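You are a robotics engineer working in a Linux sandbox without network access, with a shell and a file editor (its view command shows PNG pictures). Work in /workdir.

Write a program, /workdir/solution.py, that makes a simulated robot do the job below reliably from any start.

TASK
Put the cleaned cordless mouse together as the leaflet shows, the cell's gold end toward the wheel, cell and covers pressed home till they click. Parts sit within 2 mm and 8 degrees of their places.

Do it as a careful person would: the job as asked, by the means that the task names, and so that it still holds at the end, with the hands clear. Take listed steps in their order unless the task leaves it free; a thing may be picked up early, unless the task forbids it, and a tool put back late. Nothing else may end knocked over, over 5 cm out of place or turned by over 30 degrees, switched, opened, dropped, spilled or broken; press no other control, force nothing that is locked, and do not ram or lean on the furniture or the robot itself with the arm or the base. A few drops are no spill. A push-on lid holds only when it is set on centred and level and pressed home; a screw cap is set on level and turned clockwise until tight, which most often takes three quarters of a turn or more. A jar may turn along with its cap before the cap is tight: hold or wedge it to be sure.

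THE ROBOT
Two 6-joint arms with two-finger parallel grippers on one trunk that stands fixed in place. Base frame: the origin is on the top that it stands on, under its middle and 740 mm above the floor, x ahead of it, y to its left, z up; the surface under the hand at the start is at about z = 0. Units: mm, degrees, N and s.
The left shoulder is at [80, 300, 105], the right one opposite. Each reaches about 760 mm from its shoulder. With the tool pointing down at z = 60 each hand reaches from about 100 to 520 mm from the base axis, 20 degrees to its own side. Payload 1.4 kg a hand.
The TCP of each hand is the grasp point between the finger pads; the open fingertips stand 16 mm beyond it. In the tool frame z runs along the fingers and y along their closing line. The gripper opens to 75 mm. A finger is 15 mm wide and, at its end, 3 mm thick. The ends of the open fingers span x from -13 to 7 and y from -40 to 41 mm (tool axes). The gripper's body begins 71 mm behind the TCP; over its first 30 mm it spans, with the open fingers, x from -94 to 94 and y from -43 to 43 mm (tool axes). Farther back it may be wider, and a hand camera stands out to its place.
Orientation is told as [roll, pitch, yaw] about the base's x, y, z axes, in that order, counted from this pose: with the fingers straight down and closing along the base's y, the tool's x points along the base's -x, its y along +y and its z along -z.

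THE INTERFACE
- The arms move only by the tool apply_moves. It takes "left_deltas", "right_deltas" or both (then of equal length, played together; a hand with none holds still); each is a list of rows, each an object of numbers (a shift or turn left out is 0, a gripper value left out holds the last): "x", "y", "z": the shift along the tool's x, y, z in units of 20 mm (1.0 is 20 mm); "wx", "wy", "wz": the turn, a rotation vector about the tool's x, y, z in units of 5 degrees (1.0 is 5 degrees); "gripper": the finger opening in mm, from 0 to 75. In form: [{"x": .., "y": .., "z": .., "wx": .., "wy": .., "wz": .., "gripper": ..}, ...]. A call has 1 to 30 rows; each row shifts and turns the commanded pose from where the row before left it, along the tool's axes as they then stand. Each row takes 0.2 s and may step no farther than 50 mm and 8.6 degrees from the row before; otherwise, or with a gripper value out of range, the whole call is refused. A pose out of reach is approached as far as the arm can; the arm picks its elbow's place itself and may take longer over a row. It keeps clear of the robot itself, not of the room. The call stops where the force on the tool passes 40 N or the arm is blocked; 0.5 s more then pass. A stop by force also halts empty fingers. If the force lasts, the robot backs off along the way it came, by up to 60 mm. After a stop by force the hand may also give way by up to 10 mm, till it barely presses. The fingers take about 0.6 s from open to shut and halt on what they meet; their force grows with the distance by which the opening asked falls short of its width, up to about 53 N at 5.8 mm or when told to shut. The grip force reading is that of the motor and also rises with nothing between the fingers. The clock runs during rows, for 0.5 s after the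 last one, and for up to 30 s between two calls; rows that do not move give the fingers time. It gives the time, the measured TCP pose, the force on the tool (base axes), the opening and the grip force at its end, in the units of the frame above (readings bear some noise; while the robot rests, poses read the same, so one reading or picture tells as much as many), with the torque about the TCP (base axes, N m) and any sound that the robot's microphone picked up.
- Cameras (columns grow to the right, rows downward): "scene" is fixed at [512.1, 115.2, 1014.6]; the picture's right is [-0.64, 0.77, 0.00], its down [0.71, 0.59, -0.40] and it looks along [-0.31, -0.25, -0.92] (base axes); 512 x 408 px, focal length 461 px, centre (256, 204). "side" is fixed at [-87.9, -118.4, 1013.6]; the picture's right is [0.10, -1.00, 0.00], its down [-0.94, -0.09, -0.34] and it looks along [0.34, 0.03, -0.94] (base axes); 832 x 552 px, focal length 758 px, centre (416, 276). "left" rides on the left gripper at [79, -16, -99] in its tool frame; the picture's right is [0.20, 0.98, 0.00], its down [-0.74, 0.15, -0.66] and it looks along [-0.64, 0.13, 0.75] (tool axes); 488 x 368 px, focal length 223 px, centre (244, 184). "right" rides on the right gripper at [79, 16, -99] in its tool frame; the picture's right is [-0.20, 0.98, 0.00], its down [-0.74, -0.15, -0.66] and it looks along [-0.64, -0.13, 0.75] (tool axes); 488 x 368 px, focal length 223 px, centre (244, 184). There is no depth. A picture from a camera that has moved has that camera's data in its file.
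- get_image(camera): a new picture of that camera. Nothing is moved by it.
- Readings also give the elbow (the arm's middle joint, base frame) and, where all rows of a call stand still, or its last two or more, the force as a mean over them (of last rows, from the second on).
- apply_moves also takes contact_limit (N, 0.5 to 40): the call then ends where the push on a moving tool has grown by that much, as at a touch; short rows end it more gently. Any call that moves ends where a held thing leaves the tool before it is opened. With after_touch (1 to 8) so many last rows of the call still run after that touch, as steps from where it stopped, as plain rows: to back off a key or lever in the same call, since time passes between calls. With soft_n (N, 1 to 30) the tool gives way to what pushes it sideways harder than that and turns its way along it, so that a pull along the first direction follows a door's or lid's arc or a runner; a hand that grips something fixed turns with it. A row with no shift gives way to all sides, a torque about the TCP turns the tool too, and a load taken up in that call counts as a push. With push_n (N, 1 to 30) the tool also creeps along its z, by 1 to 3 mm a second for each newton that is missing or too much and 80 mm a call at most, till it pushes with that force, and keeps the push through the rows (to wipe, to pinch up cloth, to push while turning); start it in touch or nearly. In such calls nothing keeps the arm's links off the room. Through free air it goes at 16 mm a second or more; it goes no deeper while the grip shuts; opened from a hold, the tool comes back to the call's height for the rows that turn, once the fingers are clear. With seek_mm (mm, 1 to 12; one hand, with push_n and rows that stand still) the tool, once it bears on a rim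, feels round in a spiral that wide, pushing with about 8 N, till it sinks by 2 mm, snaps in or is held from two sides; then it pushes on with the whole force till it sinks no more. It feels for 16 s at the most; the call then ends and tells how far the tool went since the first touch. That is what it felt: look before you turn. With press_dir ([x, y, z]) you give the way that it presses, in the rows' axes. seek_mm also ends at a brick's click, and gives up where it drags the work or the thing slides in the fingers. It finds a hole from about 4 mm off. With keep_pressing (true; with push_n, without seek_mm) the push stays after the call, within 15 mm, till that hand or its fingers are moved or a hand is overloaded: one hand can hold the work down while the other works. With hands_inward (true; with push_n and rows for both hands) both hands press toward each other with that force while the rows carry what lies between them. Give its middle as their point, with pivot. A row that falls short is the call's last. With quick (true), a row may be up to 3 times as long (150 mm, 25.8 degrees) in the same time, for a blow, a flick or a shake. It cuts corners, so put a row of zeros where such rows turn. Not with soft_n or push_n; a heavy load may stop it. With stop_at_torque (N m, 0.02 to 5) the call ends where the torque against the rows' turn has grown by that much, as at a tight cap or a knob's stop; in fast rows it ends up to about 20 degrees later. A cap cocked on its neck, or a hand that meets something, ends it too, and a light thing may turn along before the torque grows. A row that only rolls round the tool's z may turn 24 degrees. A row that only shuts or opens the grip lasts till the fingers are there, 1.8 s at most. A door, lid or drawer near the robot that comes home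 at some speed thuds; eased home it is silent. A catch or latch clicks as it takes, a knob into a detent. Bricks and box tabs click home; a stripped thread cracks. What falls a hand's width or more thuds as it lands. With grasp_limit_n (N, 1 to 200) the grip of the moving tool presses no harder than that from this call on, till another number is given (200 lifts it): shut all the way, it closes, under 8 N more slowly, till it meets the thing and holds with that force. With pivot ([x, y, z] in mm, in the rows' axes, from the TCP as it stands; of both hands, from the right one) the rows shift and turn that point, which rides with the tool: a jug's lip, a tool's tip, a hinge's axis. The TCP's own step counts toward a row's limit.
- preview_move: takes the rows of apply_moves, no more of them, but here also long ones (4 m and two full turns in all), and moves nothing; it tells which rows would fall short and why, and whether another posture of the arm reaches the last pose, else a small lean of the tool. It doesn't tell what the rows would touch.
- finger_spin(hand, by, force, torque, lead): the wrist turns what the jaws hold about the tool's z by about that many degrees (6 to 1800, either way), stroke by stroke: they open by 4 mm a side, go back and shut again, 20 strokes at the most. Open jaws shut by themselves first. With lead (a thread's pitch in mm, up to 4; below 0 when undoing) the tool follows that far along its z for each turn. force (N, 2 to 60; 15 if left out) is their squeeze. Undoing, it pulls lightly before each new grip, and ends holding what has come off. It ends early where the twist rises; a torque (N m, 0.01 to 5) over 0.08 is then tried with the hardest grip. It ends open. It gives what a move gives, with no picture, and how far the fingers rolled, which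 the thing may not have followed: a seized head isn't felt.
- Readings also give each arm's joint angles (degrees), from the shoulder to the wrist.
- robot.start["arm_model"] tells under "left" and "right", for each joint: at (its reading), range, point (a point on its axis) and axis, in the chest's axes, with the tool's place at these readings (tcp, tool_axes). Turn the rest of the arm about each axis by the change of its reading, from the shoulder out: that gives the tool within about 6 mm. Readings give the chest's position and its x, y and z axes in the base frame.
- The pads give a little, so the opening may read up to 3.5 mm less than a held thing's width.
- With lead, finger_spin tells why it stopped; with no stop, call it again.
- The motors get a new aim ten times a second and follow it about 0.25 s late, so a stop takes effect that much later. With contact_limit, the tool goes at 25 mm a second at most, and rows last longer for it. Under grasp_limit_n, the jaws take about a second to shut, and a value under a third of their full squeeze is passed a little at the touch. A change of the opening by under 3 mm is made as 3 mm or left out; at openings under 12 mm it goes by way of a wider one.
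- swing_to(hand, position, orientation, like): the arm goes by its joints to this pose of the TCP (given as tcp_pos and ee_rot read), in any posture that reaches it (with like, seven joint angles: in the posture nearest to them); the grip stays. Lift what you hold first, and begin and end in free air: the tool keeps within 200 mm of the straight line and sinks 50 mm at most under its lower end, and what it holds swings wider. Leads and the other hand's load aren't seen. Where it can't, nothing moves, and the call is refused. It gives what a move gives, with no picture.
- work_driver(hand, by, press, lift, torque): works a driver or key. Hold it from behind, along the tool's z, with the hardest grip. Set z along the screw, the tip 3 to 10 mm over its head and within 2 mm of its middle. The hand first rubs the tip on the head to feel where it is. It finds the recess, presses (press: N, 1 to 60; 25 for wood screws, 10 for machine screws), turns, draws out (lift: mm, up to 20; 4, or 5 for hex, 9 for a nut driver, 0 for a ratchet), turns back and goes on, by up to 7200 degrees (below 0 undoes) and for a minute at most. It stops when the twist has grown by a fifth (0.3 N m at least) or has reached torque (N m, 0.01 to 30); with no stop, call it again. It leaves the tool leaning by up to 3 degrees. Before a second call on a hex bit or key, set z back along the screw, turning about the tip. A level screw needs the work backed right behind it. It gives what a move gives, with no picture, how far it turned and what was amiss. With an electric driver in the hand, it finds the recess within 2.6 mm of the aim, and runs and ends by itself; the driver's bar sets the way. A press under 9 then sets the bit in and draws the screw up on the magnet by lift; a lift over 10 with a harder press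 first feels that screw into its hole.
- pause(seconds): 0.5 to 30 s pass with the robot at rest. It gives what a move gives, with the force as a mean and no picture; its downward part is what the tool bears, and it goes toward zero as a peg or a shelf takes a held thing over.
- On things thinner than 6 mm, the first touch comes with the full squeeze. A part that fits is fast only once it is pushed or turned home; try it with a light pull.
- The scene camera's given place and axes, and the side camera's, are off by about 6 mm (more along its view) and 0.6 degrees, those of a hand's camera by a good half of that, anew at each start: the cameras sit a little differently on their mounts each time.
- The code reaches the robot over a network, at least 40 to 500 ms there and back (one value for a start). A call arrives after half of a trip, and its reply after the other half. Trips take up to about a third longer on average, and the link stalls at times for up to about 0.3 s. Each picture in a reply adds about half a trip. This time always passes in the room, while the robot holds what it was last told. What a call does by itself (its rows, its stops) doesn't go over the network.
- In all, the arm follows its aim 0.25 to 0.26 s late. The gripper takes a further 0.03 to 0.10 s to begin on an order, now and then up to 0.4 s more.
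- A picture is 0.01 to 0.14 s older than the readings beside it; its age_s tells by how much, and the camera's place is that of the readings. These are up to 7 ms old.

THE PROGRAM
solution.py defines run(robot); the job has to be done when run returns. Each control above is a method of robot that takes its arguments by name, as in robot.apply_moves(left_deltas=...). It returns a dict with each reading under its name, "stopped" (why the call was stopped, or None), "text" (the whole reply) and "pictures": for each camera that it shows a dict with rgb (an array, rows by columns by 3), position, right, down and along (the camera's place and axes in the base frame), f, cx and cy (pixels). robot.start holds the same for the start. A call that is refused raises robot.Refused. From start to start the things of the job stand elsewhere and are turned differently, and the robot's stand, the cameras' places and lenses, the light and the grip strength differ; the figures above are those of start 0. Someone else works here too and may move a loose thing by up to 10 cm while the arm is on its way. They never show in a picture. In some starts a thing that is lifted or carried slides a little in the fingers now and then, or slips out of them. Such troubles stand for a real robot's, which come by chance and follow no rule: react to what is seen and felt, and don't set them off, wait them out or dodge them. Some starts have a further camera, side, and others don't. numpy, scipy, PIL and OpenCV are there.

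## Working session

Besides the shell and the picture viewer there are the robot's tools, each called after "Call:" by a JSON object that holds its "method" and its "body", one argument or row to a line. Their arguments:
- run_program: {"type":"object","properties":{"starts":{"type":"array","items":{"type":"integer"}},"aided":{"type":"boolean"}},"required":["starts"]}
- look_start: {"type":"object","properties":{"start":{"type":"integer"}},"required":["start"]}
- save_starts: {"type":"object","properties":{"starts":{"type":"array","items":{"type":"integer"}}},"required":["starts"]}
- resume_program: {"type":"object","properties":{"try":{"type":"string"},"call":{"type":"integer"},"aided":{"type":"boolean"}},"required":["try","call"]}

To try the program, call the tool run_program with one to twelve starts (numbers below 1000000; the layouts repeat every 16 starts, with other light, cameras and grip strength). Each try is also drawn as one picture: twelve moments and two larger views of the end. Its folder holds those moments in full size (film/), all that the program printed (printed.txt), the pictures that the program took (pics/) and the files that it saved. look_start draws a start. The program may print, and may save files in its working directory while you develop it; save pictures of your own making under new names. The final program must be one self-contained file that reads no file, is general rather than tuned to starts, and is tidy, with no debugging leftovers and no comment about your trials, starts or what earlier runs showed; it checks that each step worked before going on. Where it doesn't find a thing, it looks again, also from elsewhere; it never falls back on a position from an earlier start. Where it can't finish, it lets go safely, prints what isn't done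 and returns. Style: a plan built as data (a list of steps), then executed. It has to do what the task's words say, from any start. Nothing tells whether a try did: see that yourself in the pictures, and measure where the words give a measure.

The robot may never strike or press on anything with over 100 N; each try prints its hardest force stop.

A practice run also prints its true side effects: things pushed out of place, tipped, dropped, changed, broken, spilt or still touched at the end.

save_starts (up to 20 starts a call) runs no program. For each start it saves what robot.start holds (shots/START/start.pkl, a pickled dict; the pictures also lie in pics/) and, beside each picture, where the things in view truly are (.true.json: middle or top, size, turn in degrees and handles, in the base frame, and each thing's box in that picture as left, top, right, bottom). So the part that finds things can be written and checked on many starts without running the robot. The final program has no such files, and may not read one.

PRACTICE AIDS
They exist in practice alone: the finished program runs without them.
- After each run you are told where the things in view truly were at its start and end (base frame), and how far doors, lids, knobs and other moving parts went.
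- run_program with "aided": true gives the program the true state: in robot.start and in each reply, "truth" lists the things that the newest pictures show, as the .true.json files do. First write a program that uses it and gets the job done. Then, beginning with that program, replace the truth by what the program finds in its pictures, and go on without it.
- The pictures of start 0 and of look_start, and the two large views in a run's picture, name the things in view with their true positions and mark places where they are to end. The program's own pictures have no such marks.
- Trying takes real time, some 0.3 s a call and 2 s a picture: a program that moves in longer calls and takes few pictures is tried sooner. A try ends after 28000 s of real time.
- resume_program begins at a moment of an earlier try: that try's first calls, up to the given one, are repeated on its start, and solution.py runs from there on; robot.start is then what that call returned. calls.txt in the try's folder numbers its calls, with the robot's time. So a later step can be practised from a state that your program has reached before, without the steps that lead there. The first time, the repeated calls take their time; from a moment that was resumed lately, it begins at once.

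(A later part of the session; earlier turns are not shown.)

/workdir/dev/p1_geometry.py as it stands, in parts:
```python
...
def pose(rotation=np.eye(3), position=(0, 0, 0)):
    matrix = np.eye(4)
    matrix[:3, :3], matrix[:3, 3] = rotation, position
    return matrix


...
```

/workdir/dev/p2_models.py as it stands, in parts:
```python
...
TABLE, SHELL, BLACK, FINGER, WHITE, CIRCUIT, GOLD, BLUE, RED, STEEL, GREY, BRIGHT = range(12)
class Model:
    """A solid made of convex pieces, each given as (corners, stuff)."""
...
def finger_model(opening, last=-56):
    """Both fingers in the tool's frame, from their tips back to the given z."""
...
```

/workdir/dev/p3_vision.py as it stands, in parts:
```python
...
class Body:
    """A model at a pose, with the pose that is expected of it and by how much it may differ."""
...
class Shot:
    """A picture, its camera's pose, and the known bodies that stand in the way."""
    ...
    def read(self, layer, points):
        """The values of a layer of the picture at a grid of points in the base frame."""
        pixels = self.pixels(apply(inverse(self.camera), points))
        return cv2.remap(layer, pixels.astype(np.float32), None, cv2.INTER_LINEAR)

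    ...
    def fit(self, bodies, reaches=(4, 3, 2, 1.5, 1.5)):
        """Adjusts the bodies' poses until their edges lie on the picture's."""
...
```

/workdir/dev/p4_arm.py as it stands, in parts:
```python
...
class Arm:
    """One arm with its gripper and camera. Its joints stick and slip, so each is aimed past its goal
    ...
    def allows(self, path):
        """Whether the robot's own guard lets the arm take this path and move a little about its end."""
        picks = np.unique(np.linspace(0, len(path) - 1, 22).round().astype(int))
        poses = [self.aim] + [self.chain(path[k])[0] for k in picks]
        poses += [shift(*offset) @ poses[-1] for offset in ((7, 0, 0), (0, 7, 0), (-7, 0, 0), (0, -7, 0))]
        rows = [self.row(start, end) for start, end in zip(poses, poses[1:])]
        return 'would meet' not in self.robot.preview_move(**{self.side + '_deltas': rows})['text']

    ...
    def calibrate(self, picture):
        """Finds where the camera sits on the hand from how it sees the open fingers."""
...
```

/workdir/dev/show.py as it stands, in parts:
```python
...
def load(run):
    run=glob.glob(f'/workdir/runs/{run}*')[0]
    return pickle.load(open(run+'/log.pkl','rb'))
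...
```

Call:
{"method": "run_program", "body": {
  "starts": [96,98,99,101,102,103,104,105,106,107,110,111]
}}

```text
start 96: the program ran to its end; ended at 97 s after 61 calls; force stops 0; side effects: none; picture: runs/014_start96/film.png
truly, at the start (base frame, mm): mouse bottom shell middle [265.0, 178.0, 10.0], turned -116.0 degrees; mouse board middle [192.0, -316.0, 8.0], turned -93.0 degrees; mouse wheel middle [285.0, -147.0, 12.0], turned 2.0 degrees; penlight cell middle [198.0, -60.0, 7.0], turned -169.0 degrees; button cover middle [237.0, -216.0, 14.0], turned 116.0 degrees; palm cover middle [274.0, -318.0, 15.0], turned 163.0 degrees; leaflet middle [570.0, -262.0, 133.0], turned -87.0 degrees; scorched cell middle [279.0, 485.0, 13.0], turned -90.0 degrees; spare cell rest middle [278.0, 485.0, 3.0], turned -90.0 degrees; cell rest middle [268.0, 80.0, 3.0], turned -90.0 degrees; wheel holder middle [318.0, 5.0, 5.0], turned -90.0 degrees; pack cover middle [278.0, 700.0, 20.0], turned -90.0 degrees; battery pack shell middle [278.0, 700.0, 16.0], turned -90.0 degrees; leaflet middle [587.0, 700.0, 133.0], turned -90.0 degrees
truly, at the end (base frame, mm): mouse bottom shell middle [165.0, 25.0, 10.0], turned -121.0 degrees; mouse board middle [124.0, -252.0, 8.0], turned -108.0 degrees; mouse wheel middle [285.0, -147.0, 12.0], turned 2.0 degrees; penlight cell middle [198.0, -60.0, 7.0], turned -169.0 degrees; button cover middle [237.0, -216.0, 14.0], turned 116.0 degrees; palm cover middle [274.0, -318.0, 15.0], turned 163.0 degrees; scorched cell middle [279.0, 485.0, 13.0], turned -90.0 degrees; spare cell rest middle [278.0, 485.0, 3.0], turned -90.0 degrees; pack cover middle [278.0, 700.0, 20.0], turned -90.0 degrees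; battery pack shell middle [278.0, 700.0, 16.0], turned -90.0 degrees
not done board

start 98: the program ran to its end; ended at 208 s after 148 calls; force stops 0; side effects: none; picture: runs/014_start98/film.png
truly, at the start (base frame, mm): mouse bottom shell middle [354.0, -154.0, 10.0], turned -46.0 degrees; mouse board middle [162.0, 19.0, 8.0], turned -104.0 degrees; mouse wheel middle [189.0, 176.0, 12.0], turned 12.0 degrees; penlight cell middle [49.0, -79.0, 7.0], turned 7.0 degrees; button cover middle [314.0, -258.0, 14.0], turned -168.0 degrees; palm cover middle [171.0, -345.0, 15.0], turned -121.0 degrees; leaflet middle [567.0, -209.0, 133.0], turned -91.0 degrees; scorched cell middle [279.0, 485.0, 13.0], turned -90.0 degrees; spare cell rest middle [278.0, 485.0, 3.0], turned -90.0 degrees; cell rest middle [268.0, 80.0, 3.0], turned -90.0 degrees; wheel holder middle [318.0, 5.0, 5.0], turned -90.0 degrees; pack cover middle [278.0, 700.0, 20.0], turned -90.0 degrees; battery pack shell middle [278.0, 700.0, 16.0], turned -90.0 degrees; leaflet middle [587.0, 700.0, 133.0], turned -90.0 degrees
truly, at the end (base frame, mm): mouse bottom shell middle [165.0, -53.0, 10.0], turned -90.0 degrees; mouse board middle [187.0, -53.0, 13.0], turned -90.0 degrees; mouse wheel middle [192.0, -53.0, 19.0], turned -90.0 degrees; penlight cell middle [49.0, -79.0, 7.0], turned 7.0 degrees; button cover middle [314.0, -258.0, 14.0], turned -168.0 degrees; palm cover middle [171.0, -345.0, 15.0], turned -121.0 degrees; scorched cell middle [279.0, 485.0, 13.0], turned -90.0 degrees; spare cell rest middle [278.0, 485.0, 3.0], turned -90.0 degrees; pack cover middle [278.0, 700.0, 20.0], turned -90.0 degrees; battery pack shell middle [278.0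, 700.0, 16.0], turned -90.0 degrees
not done cell

start 99: the program ran to its end; ended at 95 s after 32 calls; force stops 0; side effects: none; picture: runs/014_start99/film.png
truly, at the start (base frame, mm): mouse bottom shell middle [278.0, 72.0, 10.0], turned -178.0 degrees; mouse board middle [208.0, -94.0, 8.0], turned 15.0 degrees; mouse wheel middle [166.0, 41.0, 12.0], turned 65.0 degrees; penlight cell middle [383.0, 21.0, 7.0], turned -104.0 degrees; button cover middle [357.0, -104.0, 14.0], turned -161.0 degrees; palm cover middle [285.0, -233.0, 15.0], turned 48.0 degrees; wheel holder middle [318.0, 205.0, 5.0], turned -90.0 degrees; cell rest middle [268.0, 280.0, 3.0], turned -90.0 degrees; leaflet middle [596.0, 17.0, 133.0], turned -96.0 degrees; scorched cell middle [279.0, 685.0, 13.0], turned -90.0 degrees; spare cell rest middle [278.0, 685.0, 3.0], turned -90.0 degrees
truly, at the end (base frame, mm): mouse bottom shell middle [277.0, 72.0, 10.0], turned -178.0 degrees; mouse board middle [208.0, -94.0, 8.0], turned 15.0 degrees; mouse wheel middle [166.0, 41.0, 12.0], turned 65.0 degrees; penlight cell middle [383.0, 21.0, 7.0], turned -104.0 degrees; button cover middle [357.0, -104.0, 14.0], turned -161.0 degrees; palm cover middle [285.0, -233.0, 15.0], turned 48.0 degrees; wheel holder middle [318.0, 205.0, 5.0], turned -90.0 degrees; cell rest middle [268.0, 280.0, 3.0], turned -90.0 degrees; leaflet middle [596.0, 17.0, 133.0], turned -96.0 degrees
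FATAL bottom shell: the left arm was stopped (stopped in row 1 (left hand): the held thing left the tool; the commanded pose is now the measured one)

start 101: the program ran to its end; ended at 411 s after 216 calls; force stops 0; side effects: none; picture: runs/014_start101/film.png
truly, at the start (base frame, mm): mouse bottom shell middle [262.0, -134.0, 10.0], turned 168.0 degrees; mouse board middle [172.0, 137.0, 8.0], turned -119.0 degrees; mouse wheel middle [231.0, 24.0, 12.0], turned -141.0 degrees; penlight cell middle [323.0, 34.0, 7.0], turned -8.0 degrees; button cover middle [292.0, 141.0, 14.0], turned -73.0 degrees; palm cover middle [143.0, -88.0, 15.0], turned -67.0 degrees; wheel holder middle [218.0, 205.0, 5.0], turned -90.0 degrees; cell rest middle [168.0, 280.0, 3.0], turned -90.0 degrees; leaflet middle [477.0, 12.0, 133.0], turned -84.0 degrees
truly, at the end (base frame, mm): mouse bottom shell middle [271.0, -50.0, 10.0], turned 123.0 degrees; mouse board middle [253.0, -63.0, 13.0], turned 124.0 degrees; mouse wheel middle [249.0, -64.0, 19.0], turned -56.0 degrees; penlight cell middle [288.0, -39.0, 13.0], turned 125.0 degrees; button cover middle [248.0, -65.0, 20.0], turned 123.0 degrees; palm cover middle [293.0, -35.0, 20.0], turned 124.0 degrees; cell rest middle [168.0, 280.0, 3.0], turned -90.0 degrees; wheel holder middle [218.0, 205.0, 5.0], turned -90.0 degrees

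start 102: the program ran to its end; ended at 397 s after 171 calls; force stops 0; side effects: none; picture: runs/014_start102/film.png
truly, at the start (base frame, mm): mouse bottom shell middle [370.0, 165.0, 10.0], turned 8.0 degrees; mouse board middle [123.0, 96.0, 8.0], turned -6.0 degrees; mouse wheel middle [272.0, -113.0, 12.0], turned -92.0 degrees; penlight cell middle [289.0, 78.0, 7.0], turned -71.0 degrees; button cover middle [131.0, -97.0, 14.0], turned 95.0 degrees; palm cover middle [290.0, -215.0, 15.0], turned -53.0 degrees; wheel holder middle [268.0, 155.0, 5.0], turned -90.0 degrees; cell rest middle [218.0, 230.0, 3.0], turned -90.0 degrees; leaflet middle [539.0, -46.0, 133.0], turned -87.0 degrees; scorched cell middle [229.0, 635.0, 13.0], turned -90.0 degrees; spare cell rest middle [228.0, 635.0, 3.0], turned -90.0 degrees
truly, at the end (base frame, mm): mouse bottom shell middle [216.0, 90.0, 10.0], turned -91.0 degrees; mouse board middle [239.0, 90.0, 13.0], turned -91.0 degrees; mouse wheel middle [243.0, 90.0, 19.0], turned 89.0 degrees; penlight cell middle [195.0, 90.0, 13.0], turned -90.0 degrees; button cover middle [131.0, -97.0, 14.0], turned 95.0 degrees; palm cover middle [290.0, -215.0, 15.0], turned -53.0 degrees; scorched cell middle [229.0, 635.0, 13.0], turned -90.0 degrees; spare cell rest middle [228.0, 635.0, 3.0], turned -90.0 degrees; cell rest middle [218.0, 230.0, 3.0], turned -90.0 degrees; pack cover middle [228.0, 850.0, 20.0], turned -90.0 degrees; battery pack shell middle [228.0, 850.0, 16.0], turned -90.0 degrees; wheel holder middle [268.0, 155.0, 5.0], turned -90.0 degrees
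not done cell

start 103: the program ran to its end; ended at 54 s after 17 calls; force stops 0; side effects: none; picture: runs/014_start103/film.png
truly, at the start (base frame, mm): mouse bottom shell middle [205.0, -246.0, 10.0], turned 57.0 degrees; mouse board middle [188.0, 162.0, 8.0], turned -103.0 degrees; mouse wheel middle [192.0, -40.0, 12.0], turned 97.0 degrees; penlight cell middle [280.0, 48.0, 7.0], turned 66.0 degrees; button cover middle [114.0, 6.0, 14.0], turned -133.0 degrees; palm cover middle [368.0, 0.0, 15.0], turned 179.0 degrees; wheel holder middle [268.0, 205.0, 5.0], turned -90.0 degrees; cell rest middle [218.0, 280.0, 3.0], turned -90.0 degrees; leaflet middle [557.0, 70.0, 133.0], turned -91.0 degrees
truly, at the end (base frame, mm): mouse bottom shell middle [209.0, -243.0, 10.0], turned 57.0 degrees; mouse board middle [188.0, 162.0, 8.0], turned -103.0 degrees; mouse wheel middle [192.0, -40.0, 12.0], turned 97.0 degrees; penlight cell middle [280.0, 48.0, 7.0], turned 66.0 degrees; button cover middle [114.0, 6.0, 14.0], turned -133.0 degrees; palm cover middle [368.0, 0.0, 15.0], turned 179.0 degrees; cell rest middle [218.0, 280.0, 3.0], turned -90.0 degrees; wheel holder middle [268.0, 205.0, 5.0], turned -90.0 degrees
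FATAL bottom shell: the right arm was stopped (stopped in row 9 (right hand): the held thing left the tool; the commanded pose is now the measured one)

start 104: the program ran to its end; ended at 164 s after 60 calls; force stops 0; side effects: mo board is still touched; picture: runs/014_start104/film.png
truly, at the start (base frame, mm): mouse bottom shell middle [204.0, -49.0, 10.0], turned 173.0 degrees; mouse board middle [461.0, 182.0, 8.0], turned 124.0 degrees; mouse wheel middle [323.0, 61.0, 12.0], turned -102.0 degrees; penlight cell middle [374.0, 159.0, 7.0], turned 10.0 degrees; button cover middle [168.0, 212.0, 14.0], turned -113.0 degrees; palm cover middle [308.0, -151.0, 15.0], turned 135.0 degrees; cell rest middle [268.0, 230.0, 3.0], turned -90.0 degrees; wheel holder middle [318.0, 155.0, 5.0], turned -90.0 degrees; leaflet middle [599.0, 23.0, 133.0], turned -91.0 degrees; scorched cell middle [279.0, 635.0, 13.0], turned -90.0 degrees; spare cell rest middle [278.0, 635.0, 3.0], turned -90.0 degrees
truly, at the end (base frame, mm): mouse bottom shell middle [204.0, -49.0, 10.0], turned 173.0 degrees; mouse board middle [86.0, -523.0, 106.0], turned 6.0 degrees; mouse wheel middle [323.0, 61.0, 12.0], turned -102.0 degrees; penlight cell middle [374.0, 159.0, 7.0], turned 10.0 degrees; button cover middle [168.0, 212.0, 14.0], turned -113.0 degrees; palm cover middle [308.0, -151.0, 15.0], turned 135.0 degrees; scorched cell middle [279.0, 635.0, 13.0], turned -90.0 degrees; spare cell rest middle [278.0, 635.0, 3.0], turned -90.0 degrees; cell rest middle [268.0, 230.0, 3.0], turned -90.0 degrees; pack cover middle [278.0, 850.0, 20.0], turned -90.0 degrees; battery pack shell middle [278.0, 850.0, 16.0], turned -90.0 degrees
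not done board

start 105: the program ran to its end; ended at 634 s after 352 calls; force stops 0; side effects: none; picture: runs/014_start105/film.png
truly, at the start (base frame, mm): mouse bottom shell middle [161.0, -16.0, 10.0], turned -100.0 degrees; mouse board middle [341.0, 29.0, 8.0], turned -15.0 degrees; mouse wheel middle [255.0, 158.0, 12.0], turned 88.0 degrees; penlight cell middle [346.0, 290.0, 7.0], turned 20.0 degrees; button cover middle [359.0, 118.0, 14.0], turned -3.0 degrees; palm cover middle [207.0, -126.0, 15.0], turned -36.0 degrees; wheel holder middle [318.0, 205.0, 5.0], turned -90.0 degrees; cell rest middle [268.0, 280.0, 3.0], turned -90.0 degrees; leaflet middle [586.0, 52.0, 133.0], turned -79.0 degrees
truly, at the end (base frame, mm): mouse bottom shell middle [240.0, 10.0, 10.0], turned -96.0 degrees; mouse board middle [262.0, 8.0, 13.0], turned -94.0 degrees; mouse wheel middle [266.0, 8.0, 19.0], turned 85.0 degrees; penlight cell middle [220.0, 12.0, 13.0], turned -97.0 degrees; button cover middle [267.0, 7.0, 20.0], turned -96.0 degrees; palm cover middle [213.0, 13.0, 21.0], turned -97.0 degrees; cell rest middle [268.0, 280.0, 3.0], turned -90.0 degrees; wheel holder middle [318.0, 205.0, 5.0], turned -90.0 degrees
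not done palm cover

start 106: the program ran to its end; ended at 303 s after 198 calls; force stops 0; side effects: none; picture: runs/014_start106/film.png
truly, at the start (base frame, mm): mouse bottom shell middle [149.0, -34.0, 10.0], turned -164.0 degrees; mouse board middle [354.0, 133.0, 8.0], turned 162.0 degrees; mouse wheel middle [301.0, 23.0, 12.0], turned 137.0 degrees; penlight cell middle [139.0, 321.0, 7.0], turned 174.0 degrees; button cover middle [81.0, 135.0, 14.0], turned -135.0 degrees; palm cover middle [245.0, -75.0, 15.0], turned -160.0 degrees; wheel holder middle [318.0, 205.0, 5.0], turned -90.0 degrees; cell rest middle [268.0, 280.0, 3.0], turned -90.0 degrees; leaflet middle [575.0, 33.0, 133.0], turned -87.0 degrees; scorched cell middle [279.0, 685.0, 13.0], turned -90.0 degrees; spare cell rest middle [278.0, 685.0, 3.0], turned -90.0 degrees
truly, at the end (base frame, mm): mouse bottom shell middle [179.0, 45.0, 10.0], turned 91.0 degrees; mouse board middle [156.0, 46.0, 13.0], turned 90.0 degrees; mouse wheel middle [152.0, 46.0, 19.0], turned 90.0 degrees; penlight cell middle [139.0, 321.0, 7.0], turned 174.0 degrees; button cover middle [81.0, 135.0, 14.0], turned -135.0 degrees; palm cover middle [245.0, -75.0, 15.0], turned -160.0 degrees; scorched cell middle [279.0, 685.0, 13.0], turned -90.0 degrees; spare cell rest middle [278.0, 685.0, 3.0], turned -90.0 degrees; cell rest middle [268.0, 280.0, 3.0], turned -90.0 degrees; wheel holder middle [318.0, 205.0, 5.0], turned -90.0 degrees; pack cover middle [278.0, 900.0, 20.0], turned -90.0 degrees; battery pack shell middle [278.0, 900.0, 16.0], turned -90.0 degrees
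not done cell

start 107: the program ran to its end; ended at 46 s after 61 calls; force stops 0; side effects: none; picture: runs/014_start107/film.png
truly, at the start (base frame, mm): mouse bottom shell middle [189.0, -41.0, 10.0], turned -84.0 degrees; mouse board middle [120.0, -230.0, 8.0], turned -122.0 degrees; mouse wheel middle [216.0, -214.0, 12.0], turned -62.0 degrees; penlight cell middle [338.0, 15.0, 7.0], turned -51.0 degrees; button cover middle [327.0, -147.0, 14.0], turned -126.0 degrees; palm cover middle [167.0, -375.0, 15.0], turned -140.0 degrees; cell rest middle [218.0, 130.0, 3.0], turned -90.0 degrees; wheel holder middle [268.0, 55.0, 5.0], turned -90.0 degrees; leaflet middle [535.0, -33.0, 133.0], turned -79.0 degrees
truly, at the end (base frame, mm): mouse bottom shell middle [189.0, -41.0, 10.0], turned -84.0 degrees; mouse board middle [120.0, -230.0, 8.0], turned -122.0 degrees; mouse wheel middle [216.0, -214.0, 12.0], turned -62.0 degrees; penlight cell middle [338.0, 15.0, 7.0], turned -51.0 degrees; button cover middle [327.0, -147.0, 14.0], turned -126.0 degrees; palm cover middle [167.0, -375.0, 15.0], turned -140.0 degrees; scorched cell middle [229.0, 535.0, 13.0], turned -90.0 degrees; spare cell rest middle [228.0, 535.0, 3.0], turned -90.0 degrees; cell rest middle [218.0, 130.0, 3.0], turned -90.0 degrees
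not done board

start 110: the program ran to its end; ended at 504 s after 260 calls; force stops 0; side effects: none; picture: runs/014_start110/film.png
truly, at the start (base frame, mm): mouse bottom shell middle [88.0, 131.0, 10.0], turned 170.0 degrees; mouse board middle [101.0, -10.0, 8.0], turned -134.0 degrees; mouse wheel middle [247.0, 91.0, 12.0], turned -167.0 degrees; penlight cell middle [284.0, -22.0, 7.0], turned 61.0 degrees; button cover middle [154.0, -128.0, 14.0], turned 63.0 degrees; palm cover middle [320.0, -112.0, 15.0], turned -177.0 degrees; cell rest middle [268.0, 230.0, 3.0], turned -90.0 degrees; wheel holder middle [318.0, 155.0, 5.0], turned -90.0 degrees; leaflet middle [593.0, -109.0, 133.0], turned -94.0 degrees; scorched cell middle [279.0, 635.0, 13.0], turned -90.0 degrees; spare cell rest middle [278.0, 635.0, 3.0], turned -90.0 degrees
truly, at the end (base frame, mm): mouse bottom shell middle [167.0, 62.0, 10.0], turned -120.0 degrees; mouse board middle [186.0, 51.0, 13.0], turned -120.0 degrees; mouse wheel middle [189.0, 49.0, 19.0], turned -120.0 degrees; penlight cell middle [149.0, 73.0, 14.0], turned -118.0 degrees; button cover middle [191.0, 49.0, 20.0], turned -120.0 degrees; palm cover middle [143.0, 76.0, 20.0], turned -119.0 degrees; scorched cell middle [279.0, 635.0, 13.0], turned -90.0 degrees; spare cell rest middle [278.0, 635.0, 3.0], turned -90.0 degrees; cell rest middle [268.0, 230.0, 3.0], turned -90.0 degrees; pack cover middle [278.0, 850.0, 20.0], turned -90.0 degrees; battery pack shell middle [278.0, 850.0, 16.0], turned -90.0 degrees

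start 111: the program ran to its end; ended at 170 s after 36 calls; force stops 0; side effects: none; picture: runs/014_start111/film.png
truly, at the start (base frame, mm): mouse bottom shell middle [180.0, -224.0, 10.0], turned 153.0 degrees; mouse board middle [438.0, -169.0, 8.0], turned -7.0 degrees; mouse wheel middle [323.0, 177.0, 12.0], turned -68.0 degrees; penlight cell middle [320.0, -94.0, 7.0], turned 45.0 degrees; button cover middle [193.0, -30.0, 14.0], turned 56.0 degrees; palm cover middle [295.0, -200.0, 15.0], turned 77.0 degrees; leaflet middle [609.0, -199.0, 133.0], turned -84.0 degrees; scorched cell middle [279.0, 485.0, 13.0], turned -90.0 degrees; spare cell rest middle [278.0, 485.0, 3.0], turned -90.0 degrees; cell rest middle [268.0, 80.0, 3.0], turned -90.0 degrees; wheel holder middle [318.0, 5.0, 5.0], turned -90.0 degrees; pack cover middle [278.0, 700.0, 20.0], turned -90.0 degrees; leaflet middle [587.0, 700.0, 133.0], turned -90.0 degrees
truly, at the end (base frame, mm): mouse bottom shell middle [180.0, -224.0, 10.0], turned 153.0 degrees; mouse board middle [438.0, -169.0, 8.0], turned -7.0 degrees; mouse wheel middle [323.0, 177.0, 12.0], turned -68.0 degrees; penlight cell middle [320.0, -94.0, 7.0], turned 45.0 degrees; button cover middle [193.0, -30.0, 14.0], turned 56.0 degrees; palm cover middle [295.0, -200.0, 15.0], turned 77.0 degrees; scorched cell middle [279.0, 485.0, 13.0], turned -90.0 degrees; spare cell rest middle [278.0, 485.0, 3.0], turned -90.0 degrees; pack cover middle [278.0, 700.0, 20.0], turned -90.0 degrees; battery pack shell middle [278.0, 700.0, 16.0], turned -90.0 degrees
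not done bottom shell
```

```bash
cd /workdir/runs; for s in 96 98 104 106 107 111; do echo "== $s"; grep -v -E "^[0-9]+ (near|station|watch|track)" 014_start$s/notes.txt | cut -c1-130 | awk '{k=$0; sub(/^[0-9]+ /,"",k); if (!seen[k]++) print}' | tail -n +7 | tail -22; done
```

```text
== 96
5 set out 316.56 ((124.93 <170.0 40.0 0.0 yaw 60.0 tilt 0.0>) (127.88 <170.0 40.0 0.0 yaw -120.0 tilt 0.0>) (139.82 <170.0 20.0 0.
8 take bottom shell left -1 0 1.00
9 spot bottom shell 0.83 0.86 <258.1 186.5 1.6 yaw -114.0 tilt 5.5>
14 gripped 52.80 [-3.0 -4.6 -0.8]
16 feel 0.83 0.87 [0.2 0.1 0.2 -0.0 -0.0 0.1]
22 bring board 43.85 0.00
34 take board right -1 19 47.89
35 spot board 0.84 0.96 <188.3 -322.7 4.5 yaw -91.0 tilt 2.6>
37 TROUBLE the board was lost from view
40 survey board 0.73 <132.7 -255.1 -0.4 yaw -108.4 tilt 0.5>
40 bring board 45.02 0.00
47 TROUBLE no hand reaches the board
61 cpu 28.08
== 98
16 feel 0.82 0.82 [0.1 0.7 1.5 0.2 -0.2 -0.4]
22 bring board 3.33 0.00
24 take board right -1 10 3.33
25 spot board 0.82 0.90 <166.2 11.1 3.9 yaw -103.4 tilt 1.1>
30 gripped 15.40 [-1.9 -2.5 -0.9]
32 feel 0.78 0.89 [0.2 0.0 2.3 -0.2 0.1 1.2]
35 spot bottom shell 0.80 0.91 <170.1 -61.3 4.1 yaw -90.5 tilt 0.8>
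36 feel 0.77 0.84 [-0.1 -0.1 0.3 0.0 0.2 0.1]
54 down 0 [0.4 0.3 0.6 -0.0 0.2 0.4]
57 check [0.3 0.4 0.9 0.7 -0.4 0.1] 0.92 0.78 0.81
57 bring wheel 5.33 0.00
63 take wheel left 1 10 5.33
64 spot wheel 0.84 0.84 <188.6 170.8 15.6 yaw 9.3 tilt 1.1>
69 gripped 7.30 [0.2 0.3 0.0]
71 feel 0.81 0.69 [0.1 -0.8 0.8 0.0 -0.9 0.0]
75 spot mouse 0.80 0.93 <160.0 -65.2 4.5 yaw -92.3 tilt 0.9>
76 feel 0.74 0.78 [-0.1 0.1 0.2 -0.0 -0.5 -0.2]
85 down 0 [-0.3 0.3 0.6 -0.9 0.3 0.3]
88 check [-0.0 -0.1 -0.7 -0.2 -1.0 0.7] 0.79 0.76 0.67
88 bring cell 61.19 6.71
102 TROUBLE no hand reaches the cell
148 cpu 34.36
== 104
5 set out 177.31 ((150.34 <190.0 0.0 0.0 yaw 90.0 tilt 0.0>) (150.90 <190.0 20.0 0.0 yaw 90.0 tilt 0.0>) (150.90 <190.0 20.0 0.0 y
5 bring board inf 6.13
7 take board left 1 -19 12.48
8 spot board 0.89 0.96 <459.4 181.5 -3.5 yaw 123.5 tilt 1.8>
16 gripped 15.20 [1.1 -1.8 -0.4]
18 feel 0.74 0.72 [0.3 1.5 0.3 1.2 0.3 0.3]
25 bring board 11.47 6.13
31 take board right 1 10 11.47
32 spot board 0.86 0.89 <287.2 6.2 1.4 yaw 28.4 tilt 2.5>
38 gripped 27.90 [-1.6 1.6 1.0]
40 TROUBLE the grip on the board failed
44 survey board 0.76 <277.6 16.9 -0.2 yaw 29.8 tilt 0.3>
44 bring board 14.00 6.00
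47 take board right 1 10 14.00
48 spot board 0.86 0.93 <285.2 2.4 1.8 yaw 29.7 tilt 0.2>
53 gripped 28.20 [-1.7 1.8 1.1]
59 survey board 0.48 <146.8 225.4 0.3 yaw 162.0 tilt 0.0>
59 TROUBLE the board was not found
60 survey board 0.49 <146.5 225.3 0.1 yaw 161.5 tilt 0.0>
60 cpu 33.43
== 106
34 gripped 15.30 [-0.9 0.4 0.6]
36 feel 0.76 0.85 [0.2 0.0 2.1 -0.3 0.5 -0.3]
39 spot bottom shell 0.81 0.93 <179.7 45.2 3.2 yaw 91.3 tilt 0.1>
40 feel 0.77 0.80 [0.0 -0.3 -0.4 -0.2 -0.0 0.2]
61 down 0 [0.3 1.2 4.6 -4.5 -0.3 -0.3]
64 feel 0.70 0.69 [-0.1 0.1 0.3 0.1 0.2 -0.0]
124 down 0 [1.2 2.9 5.0 -6.0 0.6 0.4]
127 feel 0.69 0.76 [0.0 0.0 -0.1 -0.0 -0.0 -0.1]
140 down 0 [0.7 -0.4 -1.0 -0.5 -0.4 -0.4]
143 check [0.6 0.2 0.1 -0.3 -0.8 -0.6] 0.87 0.79 0.80
143 bring wheel 3.33 0.00
145 take wheel left 1 10 3.33
146 spot wheel 0.85 0.86 <302.7 23.1 13.4 yaw 137.4 tilt 0.0>
151 gripped 7.30 [-0.3 -0.4 -0.2]
153 feel 0.80 0.75 [-0.2 -0.6 -0.3 0.0 1.0 1.1]
156 spot mouse 0.82 0.89 <179.5 46.1 2.3 yaw 90.6 tilt 1.2>
157 feel 0.79 0.86 [0.1 0.2 -1.7 -0.0 0.7 0.1]
164 down 0 [0.9 0.4 1.3 -0.9 0.9 -0.1]
167 check [1.0 0.5 1.2 0.1 -0.4 -0.8] 0.81 0.86 0.82
167 bring cell 47.24 0.00
174 TROUBLE no hand reaches the cell
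198 cpu 43.26
== 107
5 set out 115.66 ((127.59 <190.0 -20.0 0.0 yaw -90.0 tilt 0.0>) (127.88 <190.0 -20.0 0.0 yaw 90.0 tilt 0.0>) (128.85 <190.0 -40.0 
5 bring board 40.08 0.00
19 TROUBLE no hand reaches the board
61 cpu 22.25
== 111
5 set out 340.29 ((77.64 <170.0 -140.0 0.0 yaw 75.0 tilt 0.0>) (91.78 <170.0 -140.0 0.0 yaw -105.0 tilt 0.0>) (100.51 <170.0 -140.
8 take bottom shell left -1 -27 15.49
9 spot bottom shell 0.58 0.25 <169.5 -236.7 21.6 yaw 152.9 tilt 1.6>
9 TROUBLE the left arm cannot reach far enough
13 survey bottom shell 0.87 <168.9 -225.2 1.4 yaw 152.9 tilt 1.0>
13 set out 340.38 ((77.64 <170.0 -140.0 0.0 yaw 75.0 tilt 0.0>) (91.78 <170.0 -140.0 0.0 yaw -105.0 tilt 0.0>) (100.51 <170.0 -140
17 spot bottom shell 0.58 0.24 <169.2 -237.2 21.0 yaw 152.9 tilt 1.1>
21 survey bottom shell 0.87 <168.9 -225.2 1.2 yaw 152.8 tilt 1.0>
21 set out 340.63 ((77.64 <170.0 -140.0 0.0 yaw 75.0 tilt 0.0>) (91.78 <170.0 -140.0 0.0 yaw -105.0 tilt 0.0>) (100.51 <170.0 -140
25 spot bottom shell 0.63 0.36 <167.9 -239.0 20.8 yaw 153.7 tilt 2.8>
29 survey bottom shell 0.87 <168.9 -225.2 1.3 yaw 152.9 tilt 0.9>
29 set out 340.43 ((77.64 <170.0 -140.0 0.0 yaw 75.0 tilt 0.0>) (91.78 <170.0 -140.0 0.0 yaw -105.0 tilt 0.0>) (100.51 <170.0 -140
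33 spot bottom shell 0.59 0.27 <169.8 -236.2 21.7 yaw 152.7 tilt 0.6>
36 cpu 54.50
```

```bash
cd /workdir/runs; for s in 102 105; do echo "== $s"; grep -v -E "^[0-9]+ (near|station|track)" 014_start$s/notes.txt | cut -c1-150 | tail -26; done; for s in 99 103; do echo "== $s"; tail -n +7 014_start$s/notes.txt | cut -c1-120; done; cd ../dev; python3 - <<'E'
from show import *
for s,rng in (('98',range(88,102)),('106',range(167,174)),('107',range(5,19))):
    L=load('014_start'+s); print(s)
    for i in rng:
        n,kw,r=L[1][i]
        if n=='preview_move': print(i,list(kw)[0][:5],len(list(kw.values())[0]),r['text'][:330].replace('\n',' | '))
        if i>rng[0]+6: break
E
```

```text
== 102
107 watch (0.75 0.69) (0.88 0.76) [-0.1 0.2 0.6 0.6 0.1 -0.2] [-0.1 -0.0 -0.0 -0.0 0.1 0.0]
110 watch (0.70 0.61) (0.81 0.62) [-0.3 -0.8 -1.0 -0.2 0.5 0.1] [-0.0 -0.2 -0.0 -0.0 -0.0 -0.1]
110 down 0 [-0.5 0.9 1.6 0.5 -1.7 -0.5]
113 check [-0.6 -0.0 -0.1 0.5 2.3 -0.9] 0.82 0.85 0.62
113 bring cell 16.01 3.90
120 take cell left 1 19 16.01
121 spot cell 0.77 0.66 <285.8 68.9 12.6 yaw -69.6 tilt 2.4>
126 gripped 13.20 [1.5 -1.1 0.2]
128 feel 0.81 0.75 [-0.3 -0.7 -1.3 0.3 -0.0 -1.3]
131 spot mouse 0.77 0.90 <185.7 1.1 4.7 yaw -90.6 tilt 5.2>
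132 feel 0.83 0.82 [-0.0 0.1 0.1 0.3 0.0 -0.1]
136 watch (0.63 0.81) (0.86 0.83) [1.5 -0.9 1.0 0.2 0.1 -0.0] [-0.0 0.1 0.2 0.1 -0.0 0.0]
141 watch (0.67 0.82) (0.82 0.85) [0.1 0.5 0.8 0.2 -0.1 0.1] [-0.0 -0.1 -0.1 -0.3 -0.0 0.1]
144 watch (0.68 0.80) (0.80 0.89) [0.6 -0.3 -0.7 -0.1 0.1 -0.2] [0.0 -0.1 -0.1 -0.1 0.0 -0.0]
144 down 0 [0.4 -0.5 3.6 -0.2 -0.3 -0.1]
148 TROUBLE the left arm was stopped (out of reach)
155 bring cell 17.14 8.26
163 take cell right 1 10 17.14
164 spot cell 0.51 0.20 <197.5 87.1 10.5 yaw -88.1 tilt 0.2>
166 spot cell 0.50 0.19 <197.3 87.9 5.6 yaw -89.3 tilt 0.0>
166 TROUBLE the cell is not where it was seen
170 survey cell 0.52 <204.0 84.2 7.5 yaw -89.2 tilt 0.1>
170 TROUBLE the cell was not found
171 survey cell 0.52 <204.1 84.3 7.7 yaw -88.6 tilt 0.1>
171 TROUBLE the cell was not found
171 cpu 46.57
== 105
259 down 0 [-0.2 0.1 2.6 0.8 -0.5 -0.1]
263 TROUBLE the left arm was stopped (out of reach)
270 bring palm cover 37.28 28.53
272 take palm cover left 1 0 37.28
273 spot palm cover 0.64 0.48 <210.2 -2.3 -1.0 yaw -92.4 tilt 1.1>
281 gripped 53.10 [-3.3 -2.5 -5.6]
283 feel 0.72 0.75 [0.3 1.5 1.2 2.2 -3.2 -1.0]
290 TROUBLE the palm cover needs another grip
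297 bring palm cover 41.63 33.43
300 take palm cover left -1 0 41.63
301 spot palm cover 0.84 0.81 <218.2 -13.6 1.8 yaw -91.6 tilt 3.9>
311 gripped 53.30 [1.1 -4.1 -5.7]
313 feel 0.80 0.77 [0.1 0.0 -0.4 -1.1 -0.9 -0.6]
316 spot mouse 0.72 0.79 <96.6 -83.1 4.7 yaw -92.8 tilt 3.0>
317 feel 0.82 0.87 [0.1 -0.2 0.0 -1.2 -0.1 0.5]
319 watch (0.80 0.78) (0.79 0.76) [-0.8 -0.9 -0.2 -0.0 0.2 -0.3] [-0.0 -0.0 0.1 -0.0 0.2 0.1]
321 watch (0.77 0.78) (0.49 0.77) [1.0 1.4 0.4 -0.1 -0.2 0.1] [0.1 0.0 0.3 0.3 -0.2 -0.0]
329 watch (0.77 0.78) (0.57 0.70) [-0.2 0.3 0.2 0.1 -0.0 0.2] [-0.2 -0.0 -0.1 -0.1 0.6 0.6]
332 watch (0.77 0.79) (0.68 0.69) [0.4 -0.7 -0.3 0.1 -0.2 -1.4] [-0.0 0.1 0.1 0.3 0.1 -0.5]
332 down 0 [0.1 -0.4 2.9 0.8 0.1 0.1]
335 watch (0.79 0.80) (0.69 0.71) [-0.5 -0.2 -0.0 0.2 -0.0 -0.1] [0.0 0.0 -0.0 -0.1 -0.0 -0.2]
335 down 9 [0.1 -0.4 2.4 0.7 -0.0 -0.0]
338 watch (0.79 0.79) (0.62 0.71) [-0.3 0.1 0.0 0.1 0.2 0.3] [0.0 -0.0 0.1 -0.4 -0.2 0.0]
338 down 17 [0.0 -0.4 1.9 0.4 -0.4 -0.2]
342 TROUBLE the left arm was stopped (out of reach)
352 cpu 105.05
== 99
5 set out 185.80 ((50.61 <270.0 0.0 0.0 yaw -120.0 tilt 0.0>) (51.33 <270.0 0.0 0.0 yaw 60.0 tilt 0.0>) (54.42 <270.0 20
8 take bottom shell left -1 0 0.47
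9 spot bottom shell 0.85 0.89 <275.5 76.3 9.0 yaw 179.8 tilt 1.1>
9 near [0.3 10.6 -21.4 0.2 0.4 -1.7]
11 track bottom shell 0.79 0.90 [-0.8 -0.6 0.7 0.1 0.1 0.4]
11 near [1.9 1.2 0.4 0.1 0.1 0.3]
11 near [1.9 1.2 -23.5 0.1 0.1 0.3]
13 track bottom shell 0.78 0.85 [0.3 -0.1 -0.9 -0.0 -0.1 -0.1]
13 near [-1.1 -0.3 -0.8 0.2 0.1 0.1]
14 gripped 19.10 [-0.2 -1.2 1.0]
16 TROUBLE the grip on the bottom shell failed
20 survey bottom shell 0.87 <277.5 69.5 -4.1 yaw -178.7 tilt 0.7>
20 set out 186.25 ((50.59 <270.0 0.0 0.0 yaw -120.0 tilt 0.0>) (51.31 <270.0 0.0 0.0 yaw 60.0 tilt 0.0>) (54.42 <270.0 2
23 take bottom shell left -1 0 0.47
24 spot bottom shell 0.85 0.91 <275.8 76.8 9.2 yaw -179.1 tilt 0.3>
24 near [-0.8 8.4 -21.6 0.2 -0.0 -0.1]
26 track bottom shell 0.81 0.89 [-2.1 -1.3 0.6 0.0 0.4 0.3]
26 near [1.8 1.6 1.4 -0.2 -0.5 0.2]
26 near [1.8 1.6 -22.5 -0.2 -0.5 0.2]
28 track bottom shell 0.78 0.88 [0.5 0.0 -0.9 -0.0 0.2 -0.0]
28 near [0.2 -0.7 -0.1 0.2 -0.4 0.0]
32 TROUBLE the left arm was stopped (stopped in row 1 (left hand): the held thing left the tool; the commanded pose is n
32 FATAL bottom shell: the left arm was stopped (stopped in row 1 (left hand): the held thing left the tool; the command
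32 cpu 28.09
== 103
5 set out 160.85 ((60.71 <170.0 -100.0 0.0 yaw 90.0 tilt 0.0>) (82.81 <210.0 -100.0 0.0 yaw 105.0 tilt 0.0>) (83.68 <170
7 take bottom shell right 1 0 0.00
8 spot bottom shell 0.84 0.87 <202.0 -244.9 0.0 yaw 57.9 tilt 2.6>
8 near [1.7 -18.8 -30.0 0.2 1.6 0.8]
10 track bottom shell 0.84 0.86 [0.2 0.1 0.0 -0.0 0.3 -0.2]
10 near [0.5 1.6 2.2 0.1 -0.3 -0.1]
10 near [0.5 1.6 -21.7 0.1 -0.3 -0.1]
12 track bottom shell 0.75 0.84 [1.0 1.1 0.0 0.0 0.0 0.3]
12 near [0.5 1.5 0.6 0.1 -0.5 0.2]
13 gripped 52.80 [-1.4 -2.2 -0.7]
17 TROUBLE the right arm was stopped (stopped in row 9 (right hand): the held thing left the tool; the commanded pose is
17 FATAL bottom shell: the right arm was stopped (stopped in row 9 (right hand): the held thing left the tool; the comma
17 cpu 20.83
98
88 left_ 26 left hand would fall short: row 25, 26 (row 25: the arm would meet the robot's body; short by 4.0 mm and 0.0 degrees; no clear posture reaches the last pose from here; it does with the tool turned by [-1.0, 15.0, 0.0] degrees about the base axes)
89 left_ 26 left hand would fall short: row 18, 19, 20, 21, 22, 23, 24, 25, 26 (row 18: the arm would meet the robot's body; short by 43.0 mm and 0.0 degrees; no clear posture reaches the last pose from here; it does with the tool turned by [-1.0, 15.0, 0.0] degrees about the base axes)
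90 left_ 26 left hand would fall short: row 18, 19, 20, 21, 22, 23, 24, 25, 26 (row 18: the arm would meet the robot's body; short by 30.0 mm and 0.0 degrees; no clear posture reaches the last pose from here; it does with the tool turned by [-1.0, 15.0, 0.0] degrees about the base axes)
91 left_ 26 left hand would fall short: row 20, 21, 22, 23, 24, 25, 26 (row 20: the arm would meet the robot's body; short by 25.0 mm and 0.0 degrees; no clear posture reaches the last pose from here; it does with the tool turned by [-1.0, 15.0, 0.0] degrees about the base axes)
92 left_ 26 left hand would fall short: row 25, 26 (row 25: the arm would meet the robot's body; short by 4.0 mm and 0.0 degrees; no clear posture reaches the last pose from here; it does with the tool turned by [-1.0, 15.0, 0.0] degrees about the base axes)
93 left_ 26 left hand would fall short: row 25, 26 (row 25: the arm would meet the robot's body; short by 4.0 mm and 0.0 degrees; no clear posture reaches the last pose from here; it does with the tool turned by [-1.0, 15.0, 0.0] degrees about the base axes)
94 left_ 26 left hand would fall short: row 25, 26 (row 25: the arm would meet the robot's body; short by 4.0 mm and 0.0 degrees; no clear posture reaches the last pose from here; it does with the tool turned by [-1.0, 15.0, 0.0] degrees about the base axes)
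95 left_ 26 left hand would fall short: row 25 (row 25: the arm would meet the robot's body; short by 9.0 mm and 0.0 degrees; another posture of the arm reaches the last pose)
106
167 left_ 26 left hand would fall short: row 17, 18, 19, 20, 21, 22, 23, 24, 25, 26 (row 17: the arm would meet the robot's body; short by 5.0 mm and 2.0 degrees; no clear posture reaches the last pose from here; it does with the tool turned by [-10.0, 11.0, -3.0] degrees about the base axes)
168 left_ 26 left hand would fall short: row 19, 20, 21, 22, 23, 24, 25, 26 (row 19: the arm would meet the robot's body; short by 7.0 mm and 1.0 degrees; no clear posture reaches the last pose from here; it does with the tool turned by [-10.0, 11.0, -3.0] degrees about the base axes)
169 left_ 26 left hand would fall short: row 20, 21, 22, 23, 24, 25, 26 (row 20: the arm would meet the robot's body; short by 8.0 mm and 1.0 degrees; no clear posture reaches the last pose from here; it does with the tool turned by [-10.0, 11.0, -3.0] degrees about the base axes)
170 left_ 26 left hand would fall short: row 20, 21, 22, 23, 24, 25, 26 (row 20: the arm would meet the robot's body; short by 7.0 mm and 1.0 degrees; no clear posture reaches the last pose from here; it does with the tool turned by [-10.0, 11.0, -3.0] degrees about the base axes)
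171 left_ 26 left hand would fall short: row 20, 21, 22, 23, 24, 25, 26 (row 20: the arm would meet the robot's body; short by 8.0 mm and 0.0 degrees; no clear posture reaches the last pose from here; it does with the tool turned by [-10.0, 11.0, -3.0] degrees about the base axes)
172 left_ 26 left hand would fall short: row 20, 21, 22, 23, 24, 25, 26 (row 20: the arm would meet the robot's body; short by 7.0 mm and 0.0 degrees; no clear posture reaches the last pose from here; it does with the tool turned by [-10.0, 11.0, -3.0] degrees about the base axes)
173 left_ 26 left hand would fall short: row 21, 22, 23, 24, 25, 26 (row 21: the arm would meet the robot's body; short by 13.0 mm and 0.0 degrees; no clear posture reaches the last pose from here; it does with the tool turned by [-10.0, 11.0, -3.0] degrees about the base axes)
107
5 right 25 right hand would fall short: row 14, 15, 16, 17, 18, 19, 20, 21, 22, 23, 24, 25 (row 14: the arm would meet the robot's body; short by 5.0 mm and 1.0 degrees; no clear posture reaches the last pose from here; it does with the tool turned by [-3.0, 15.0, 2.0] degrees about the base axes)
6 right 26 right hand would fall short: row 19, 20, 21, 22, 23, 24, 25, 26 (row 19: the arm would meet the robot's body; short by 7.0 mm and 0.0 degrees; no clear posture reaches the last pose from here; it does with the tool turned by [-3.0, 15.0, 2.0] degrees about the base axes)
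7 right 26 right hand would fall short: row 19, 20, 21, 22, 23, 24, 25, 26 (row 19: the arm would meet the robot's body; short by 7.0 mm and 0.0 degrees; no clear posture reaches the last pose from here; it does with the tool turned by [-3.0, 15.0, 2.0] degrees about the base axes)
8 right 26 right hand would fall short: row 20, 21, 22, 23, 24, 25, 26 (row 20: the arm would meet the robot's body; short by 8.0 mm and 0.0 degrees; no clear posture reaches the last pose from here; it does with the tool turned by [-3.0, 15.0, 2.0] degrees about the base axes)
9 right 26 right hand would fall short: row 19, 20, 21, 22, 23, 24, 25, 26 (row 19: the arm would meet the robot's body; short by 7.0 mm and 0.0 degrees; no clear posture reaches the last pose from here; it does with the tool turned by [-3.0, 15.0, 2.0] degrees about the base axes)
10 right 26 right hand would fall short: row 20, 21, 22, 23, 24, 25, 26 (row 20: the arm would meet the robot's body; short by 8.0 mm and 0.0 degrees; no clear posture reaches the last pose from here; it does with the tool turned by [-3.0, 15.0, 2.0] degrees about the base axes)
11 right 26 right hand would fall short: row 21, 22, 23, 24, 25, 26 (row 21: the arm would meet the robot's body; short by 10.0 mm and 0.0 degrees; no clear posture reaches the last pose from here; it does with the tool turned by [-3.0, 15.0, 2.0] degrees about the base axes)
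12 right 25 right hand would fall short: row 15, 16, 17, 18, 19, 20, 21, 22, 23, 24, 25 (row 15: the arm would meet the robot's body; short by 7.0 mm and 1.0 degrees; no clear posture reaches the last pose from here; it does with the tool turned by [-12.0, 7.0, 5.0] degrees about the base axes)
```

```bash
cd /workdir/dev; export OMP_NUM_THREADS=1; cat > t_mount.py <<'E'
from show import *
exec(open('p4_arm.py').read())
class R: pass
for run in sys.argv[1].split(','):
    L=load(run); r=R(); r.start=L[0]
    for side in ('left','right'):
        a=Arm(r,side); told=a.mount.copy(); ok=a.calibrate(L[0]['pictures'][side])
        out=[]
        for n in L[2]:
            if 'pic' in n and n['blockers'] and L[1][n['pic']][1]['camera']==side and n['kind'] in('spot','check','track') and len(n['blockers'])==1 and len(out)<4:
                pic=L[1][n['pic']][2]['pictures'][side]
                s=Shot(pic,a.mount,background=BRIGHT); m=Model(n['blockers'][0][0]); op=2*(abs(m.points[:,1]).min()-.1)
                f=Body(finger_model(op,-40),np.eye(4),np.array([3,3,3,.2,.2,.2]),np.eye(4)); s.fit([f],(5,4,3,3,3))
                out.append(f'{op:.0f}:{-f.pose[:3,3].round(1)}{f.fit:.2f}')
        print(run[-8:],side,ok,(a.mount[:3,3]-told[:3,3]).round(1),*out)
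E
python3 t_mount.py 014_start96,014_start98,014_start99,014_start101,014_start102,014_start103,014_start104,014_start105,014_start106,014_start110,014_start111,013_start17,013_start29; python3 show.py 014_start99 13,28 150 500 4 raw; cp ../w/a.png ../w/b.png; python3 show.py 014_start111 9,25 220 500 4 raw
```

```text
_start96 left True [-1.   1.4  9.1] 75:[0. 0. 0.]0.70 75:[-0.   0.   0.3]0.70 75:[-0.   0.   0.2]0.68
_start96 right True [0.3 1.2 3.1] 38:[-0.1 -0.1  0.6]0.69 38:[-0.1 -0.1  0.6]0.54
_start98 left True [ 3.1 -2.8 -7.3] 29:[-0.2  0.1  0.4]0.64 29:[-0.2  0.1  0.3]0.64 29:[-0.2  0.1  0.3]0.64 20:[ 0.1  0.  -0.1]0.47
_start98 right True [4.7 0.9 0.1] 75:[ 0.  -0.   0.3]0.67 75:[-0.   0.   0.3]0.70 75:[-0.   0.   0.3]0.69 38:[-0.3 -0.1  1. ]0.64
_start99 left False [0. 0. 0.] 75:[-3.6  2.4  1.8]0.34 75:[-2.5  2.7 -0.1]0.34 75:[-3.5  2.4  1.9]0.33 74:[-0.6  2.5  0. ]0.19
_start99 right True [ 2.9 -1.9  0.8]
start101 left True [-3.7  1.5  0.8] 38:[-0.1  0.2  0.8]0.59 38:[-0.1  0.2  0.9]0.63 38:[-0.   0.1  0.5]0.62 29:[-0.1  0.2  0.5]0.61
start101 right True [ 0.6 -1.8 -1.9] 75:[-0.  -0.   0.1]0.70 75:[-0.   0.   0.1]0.69 75:[-0.   0.   0.1]0.66
start102 left True [2.5 5.1 2.2] 75:[ 0.1  0.  -0. ]0.67 75:[-0.   0.   0.1]0.65 75:[-0.   0.   0.2]0.64 38:[0.2 0.1 0.2]0.60
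start102 right True [-3.7 -2.3  0.4] 29:[-0.1 -0.   0.5]0.67 29:[-0.  -0.   0.3]0.67 29:[ 0.1  0.  -0.2]0.65 20:[ 0.4  0.1 -0.4]0.51
start103 left True [-0.5 -0.3  2. ]
start103 right True [ 3.  -0.  -1.7] 75:[ 0.   0.1 -0.1]0.73 75:[ 0.   0.1 -0.1]0.72 75:[ 0.1  0.1 -0.2]0.72
start104 left True [ 0.5 -0.9 -5.2] 38:[ 0.3 -0.1 -0.5]0.66 38:[ 0.1 -0.1  0.1]0.54 38:[ 0.2 -0.2 -0.4]0.55 38:[ 0.2 -0.1 -0.2]0.54
start104 right True [2.  0.  0.2] 38:[ 0.1  0.1 -1.6]0.65 38:[ 0.1  0.1 -1.7]0.69 38:[ 0.2  0.1 -1.8]0.68 38:[-0.   0.  -1.5]0.61
start105 left True [ 1.4  0.6 -4. ] 38:[ 0.2  0.  -1.1]0.63 38:[-0.   0.1 -0.3]0.49 38:[ 0.1  0.1 -1. ]0.49 38:[ 0.2  0.  -1.1]0.44
start105 right True [-0.2 -0.1 -0.9] 75:[ 0.   0.1 -0.5]0.65 75:[-0.  -0.   0.1]0.53
start106 left True [-2.3  2.   4.8] 38:[-0.1 -0.1 -0.1]0.68 38:[-0.1 -0.1  0. ]0.66 38:[ 0.  -0.1 -0.4]0.62 28:[ 0.1 -0.1 -0.4]0.54
start106 right True [-1.4  1.1  4.5] 75:[-0. -0. -0.]0.68 75:[-0.  -0.   0.2]0.69 75:[-0.1  0.   0.2]0.65
start110 left True [-4.2 -0.1  1. ] 38:[-0.4  0.2  0.5]0.63 38:[-0.5  0.2  0.6]0.61 38:[-0.5  0.2  0.6]0.57 29:[-0.4  0.2  0.5]0.59
start110 right True [-1.9 -5.1 -0.6] 75:[-0.1  0.1 -0.3]0.49 75:[-0.   0.1 -0.3]0.52 75:[-0.1  0.   0. ]0.49 37:[ 0.1  0.1 -0.3]0.56
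start111 left True [ 1.5 -1.3  4.4] 75:[-0. -0. -0.]0.51 75:[-0. -0.  0.]0.50 75:[-0. -0. -0.]0.51 75:[-0.  -0.   0.1]0.51
start111 right True [-3.6 -2.5 -1. ]
_start17 left True [ 0.6  2.4 -0.9] 75:[ 0.  0. -0.]0.65 75:[ 0.  0. -0.]0.62 75:[ 0.   0.  -0.1]0.64 37:[0.1 0.1 0.1]0.67
_start17 right True [-4.8 -2.2 -0.5] 29:[-0.1 -0.   0.1]0.66 29:[ 0. -0. -0.]0.67 29:[ 0. -0. -0.]0.66 20:[-0.3 -0.1  0.2]0.68
_start29 left True [-0.6  0.8  8.3] 75:[0.  0.  0.2]0.65 75:[0.  0.  0.2]0.66 75:[0.1 0.  0. ]0.64 29:[-0.3  0.2  0.9]0.73
_start29 right True [-1.4  0.3  1.8] 38:[ 0.  -0.   0.3]0.67 38:[ 0.1 -0.   0.1]0.66 38:[ 0.3  0.  -0.9]0.62 29:[ 0.2 -0.  -0. ]0.61
```

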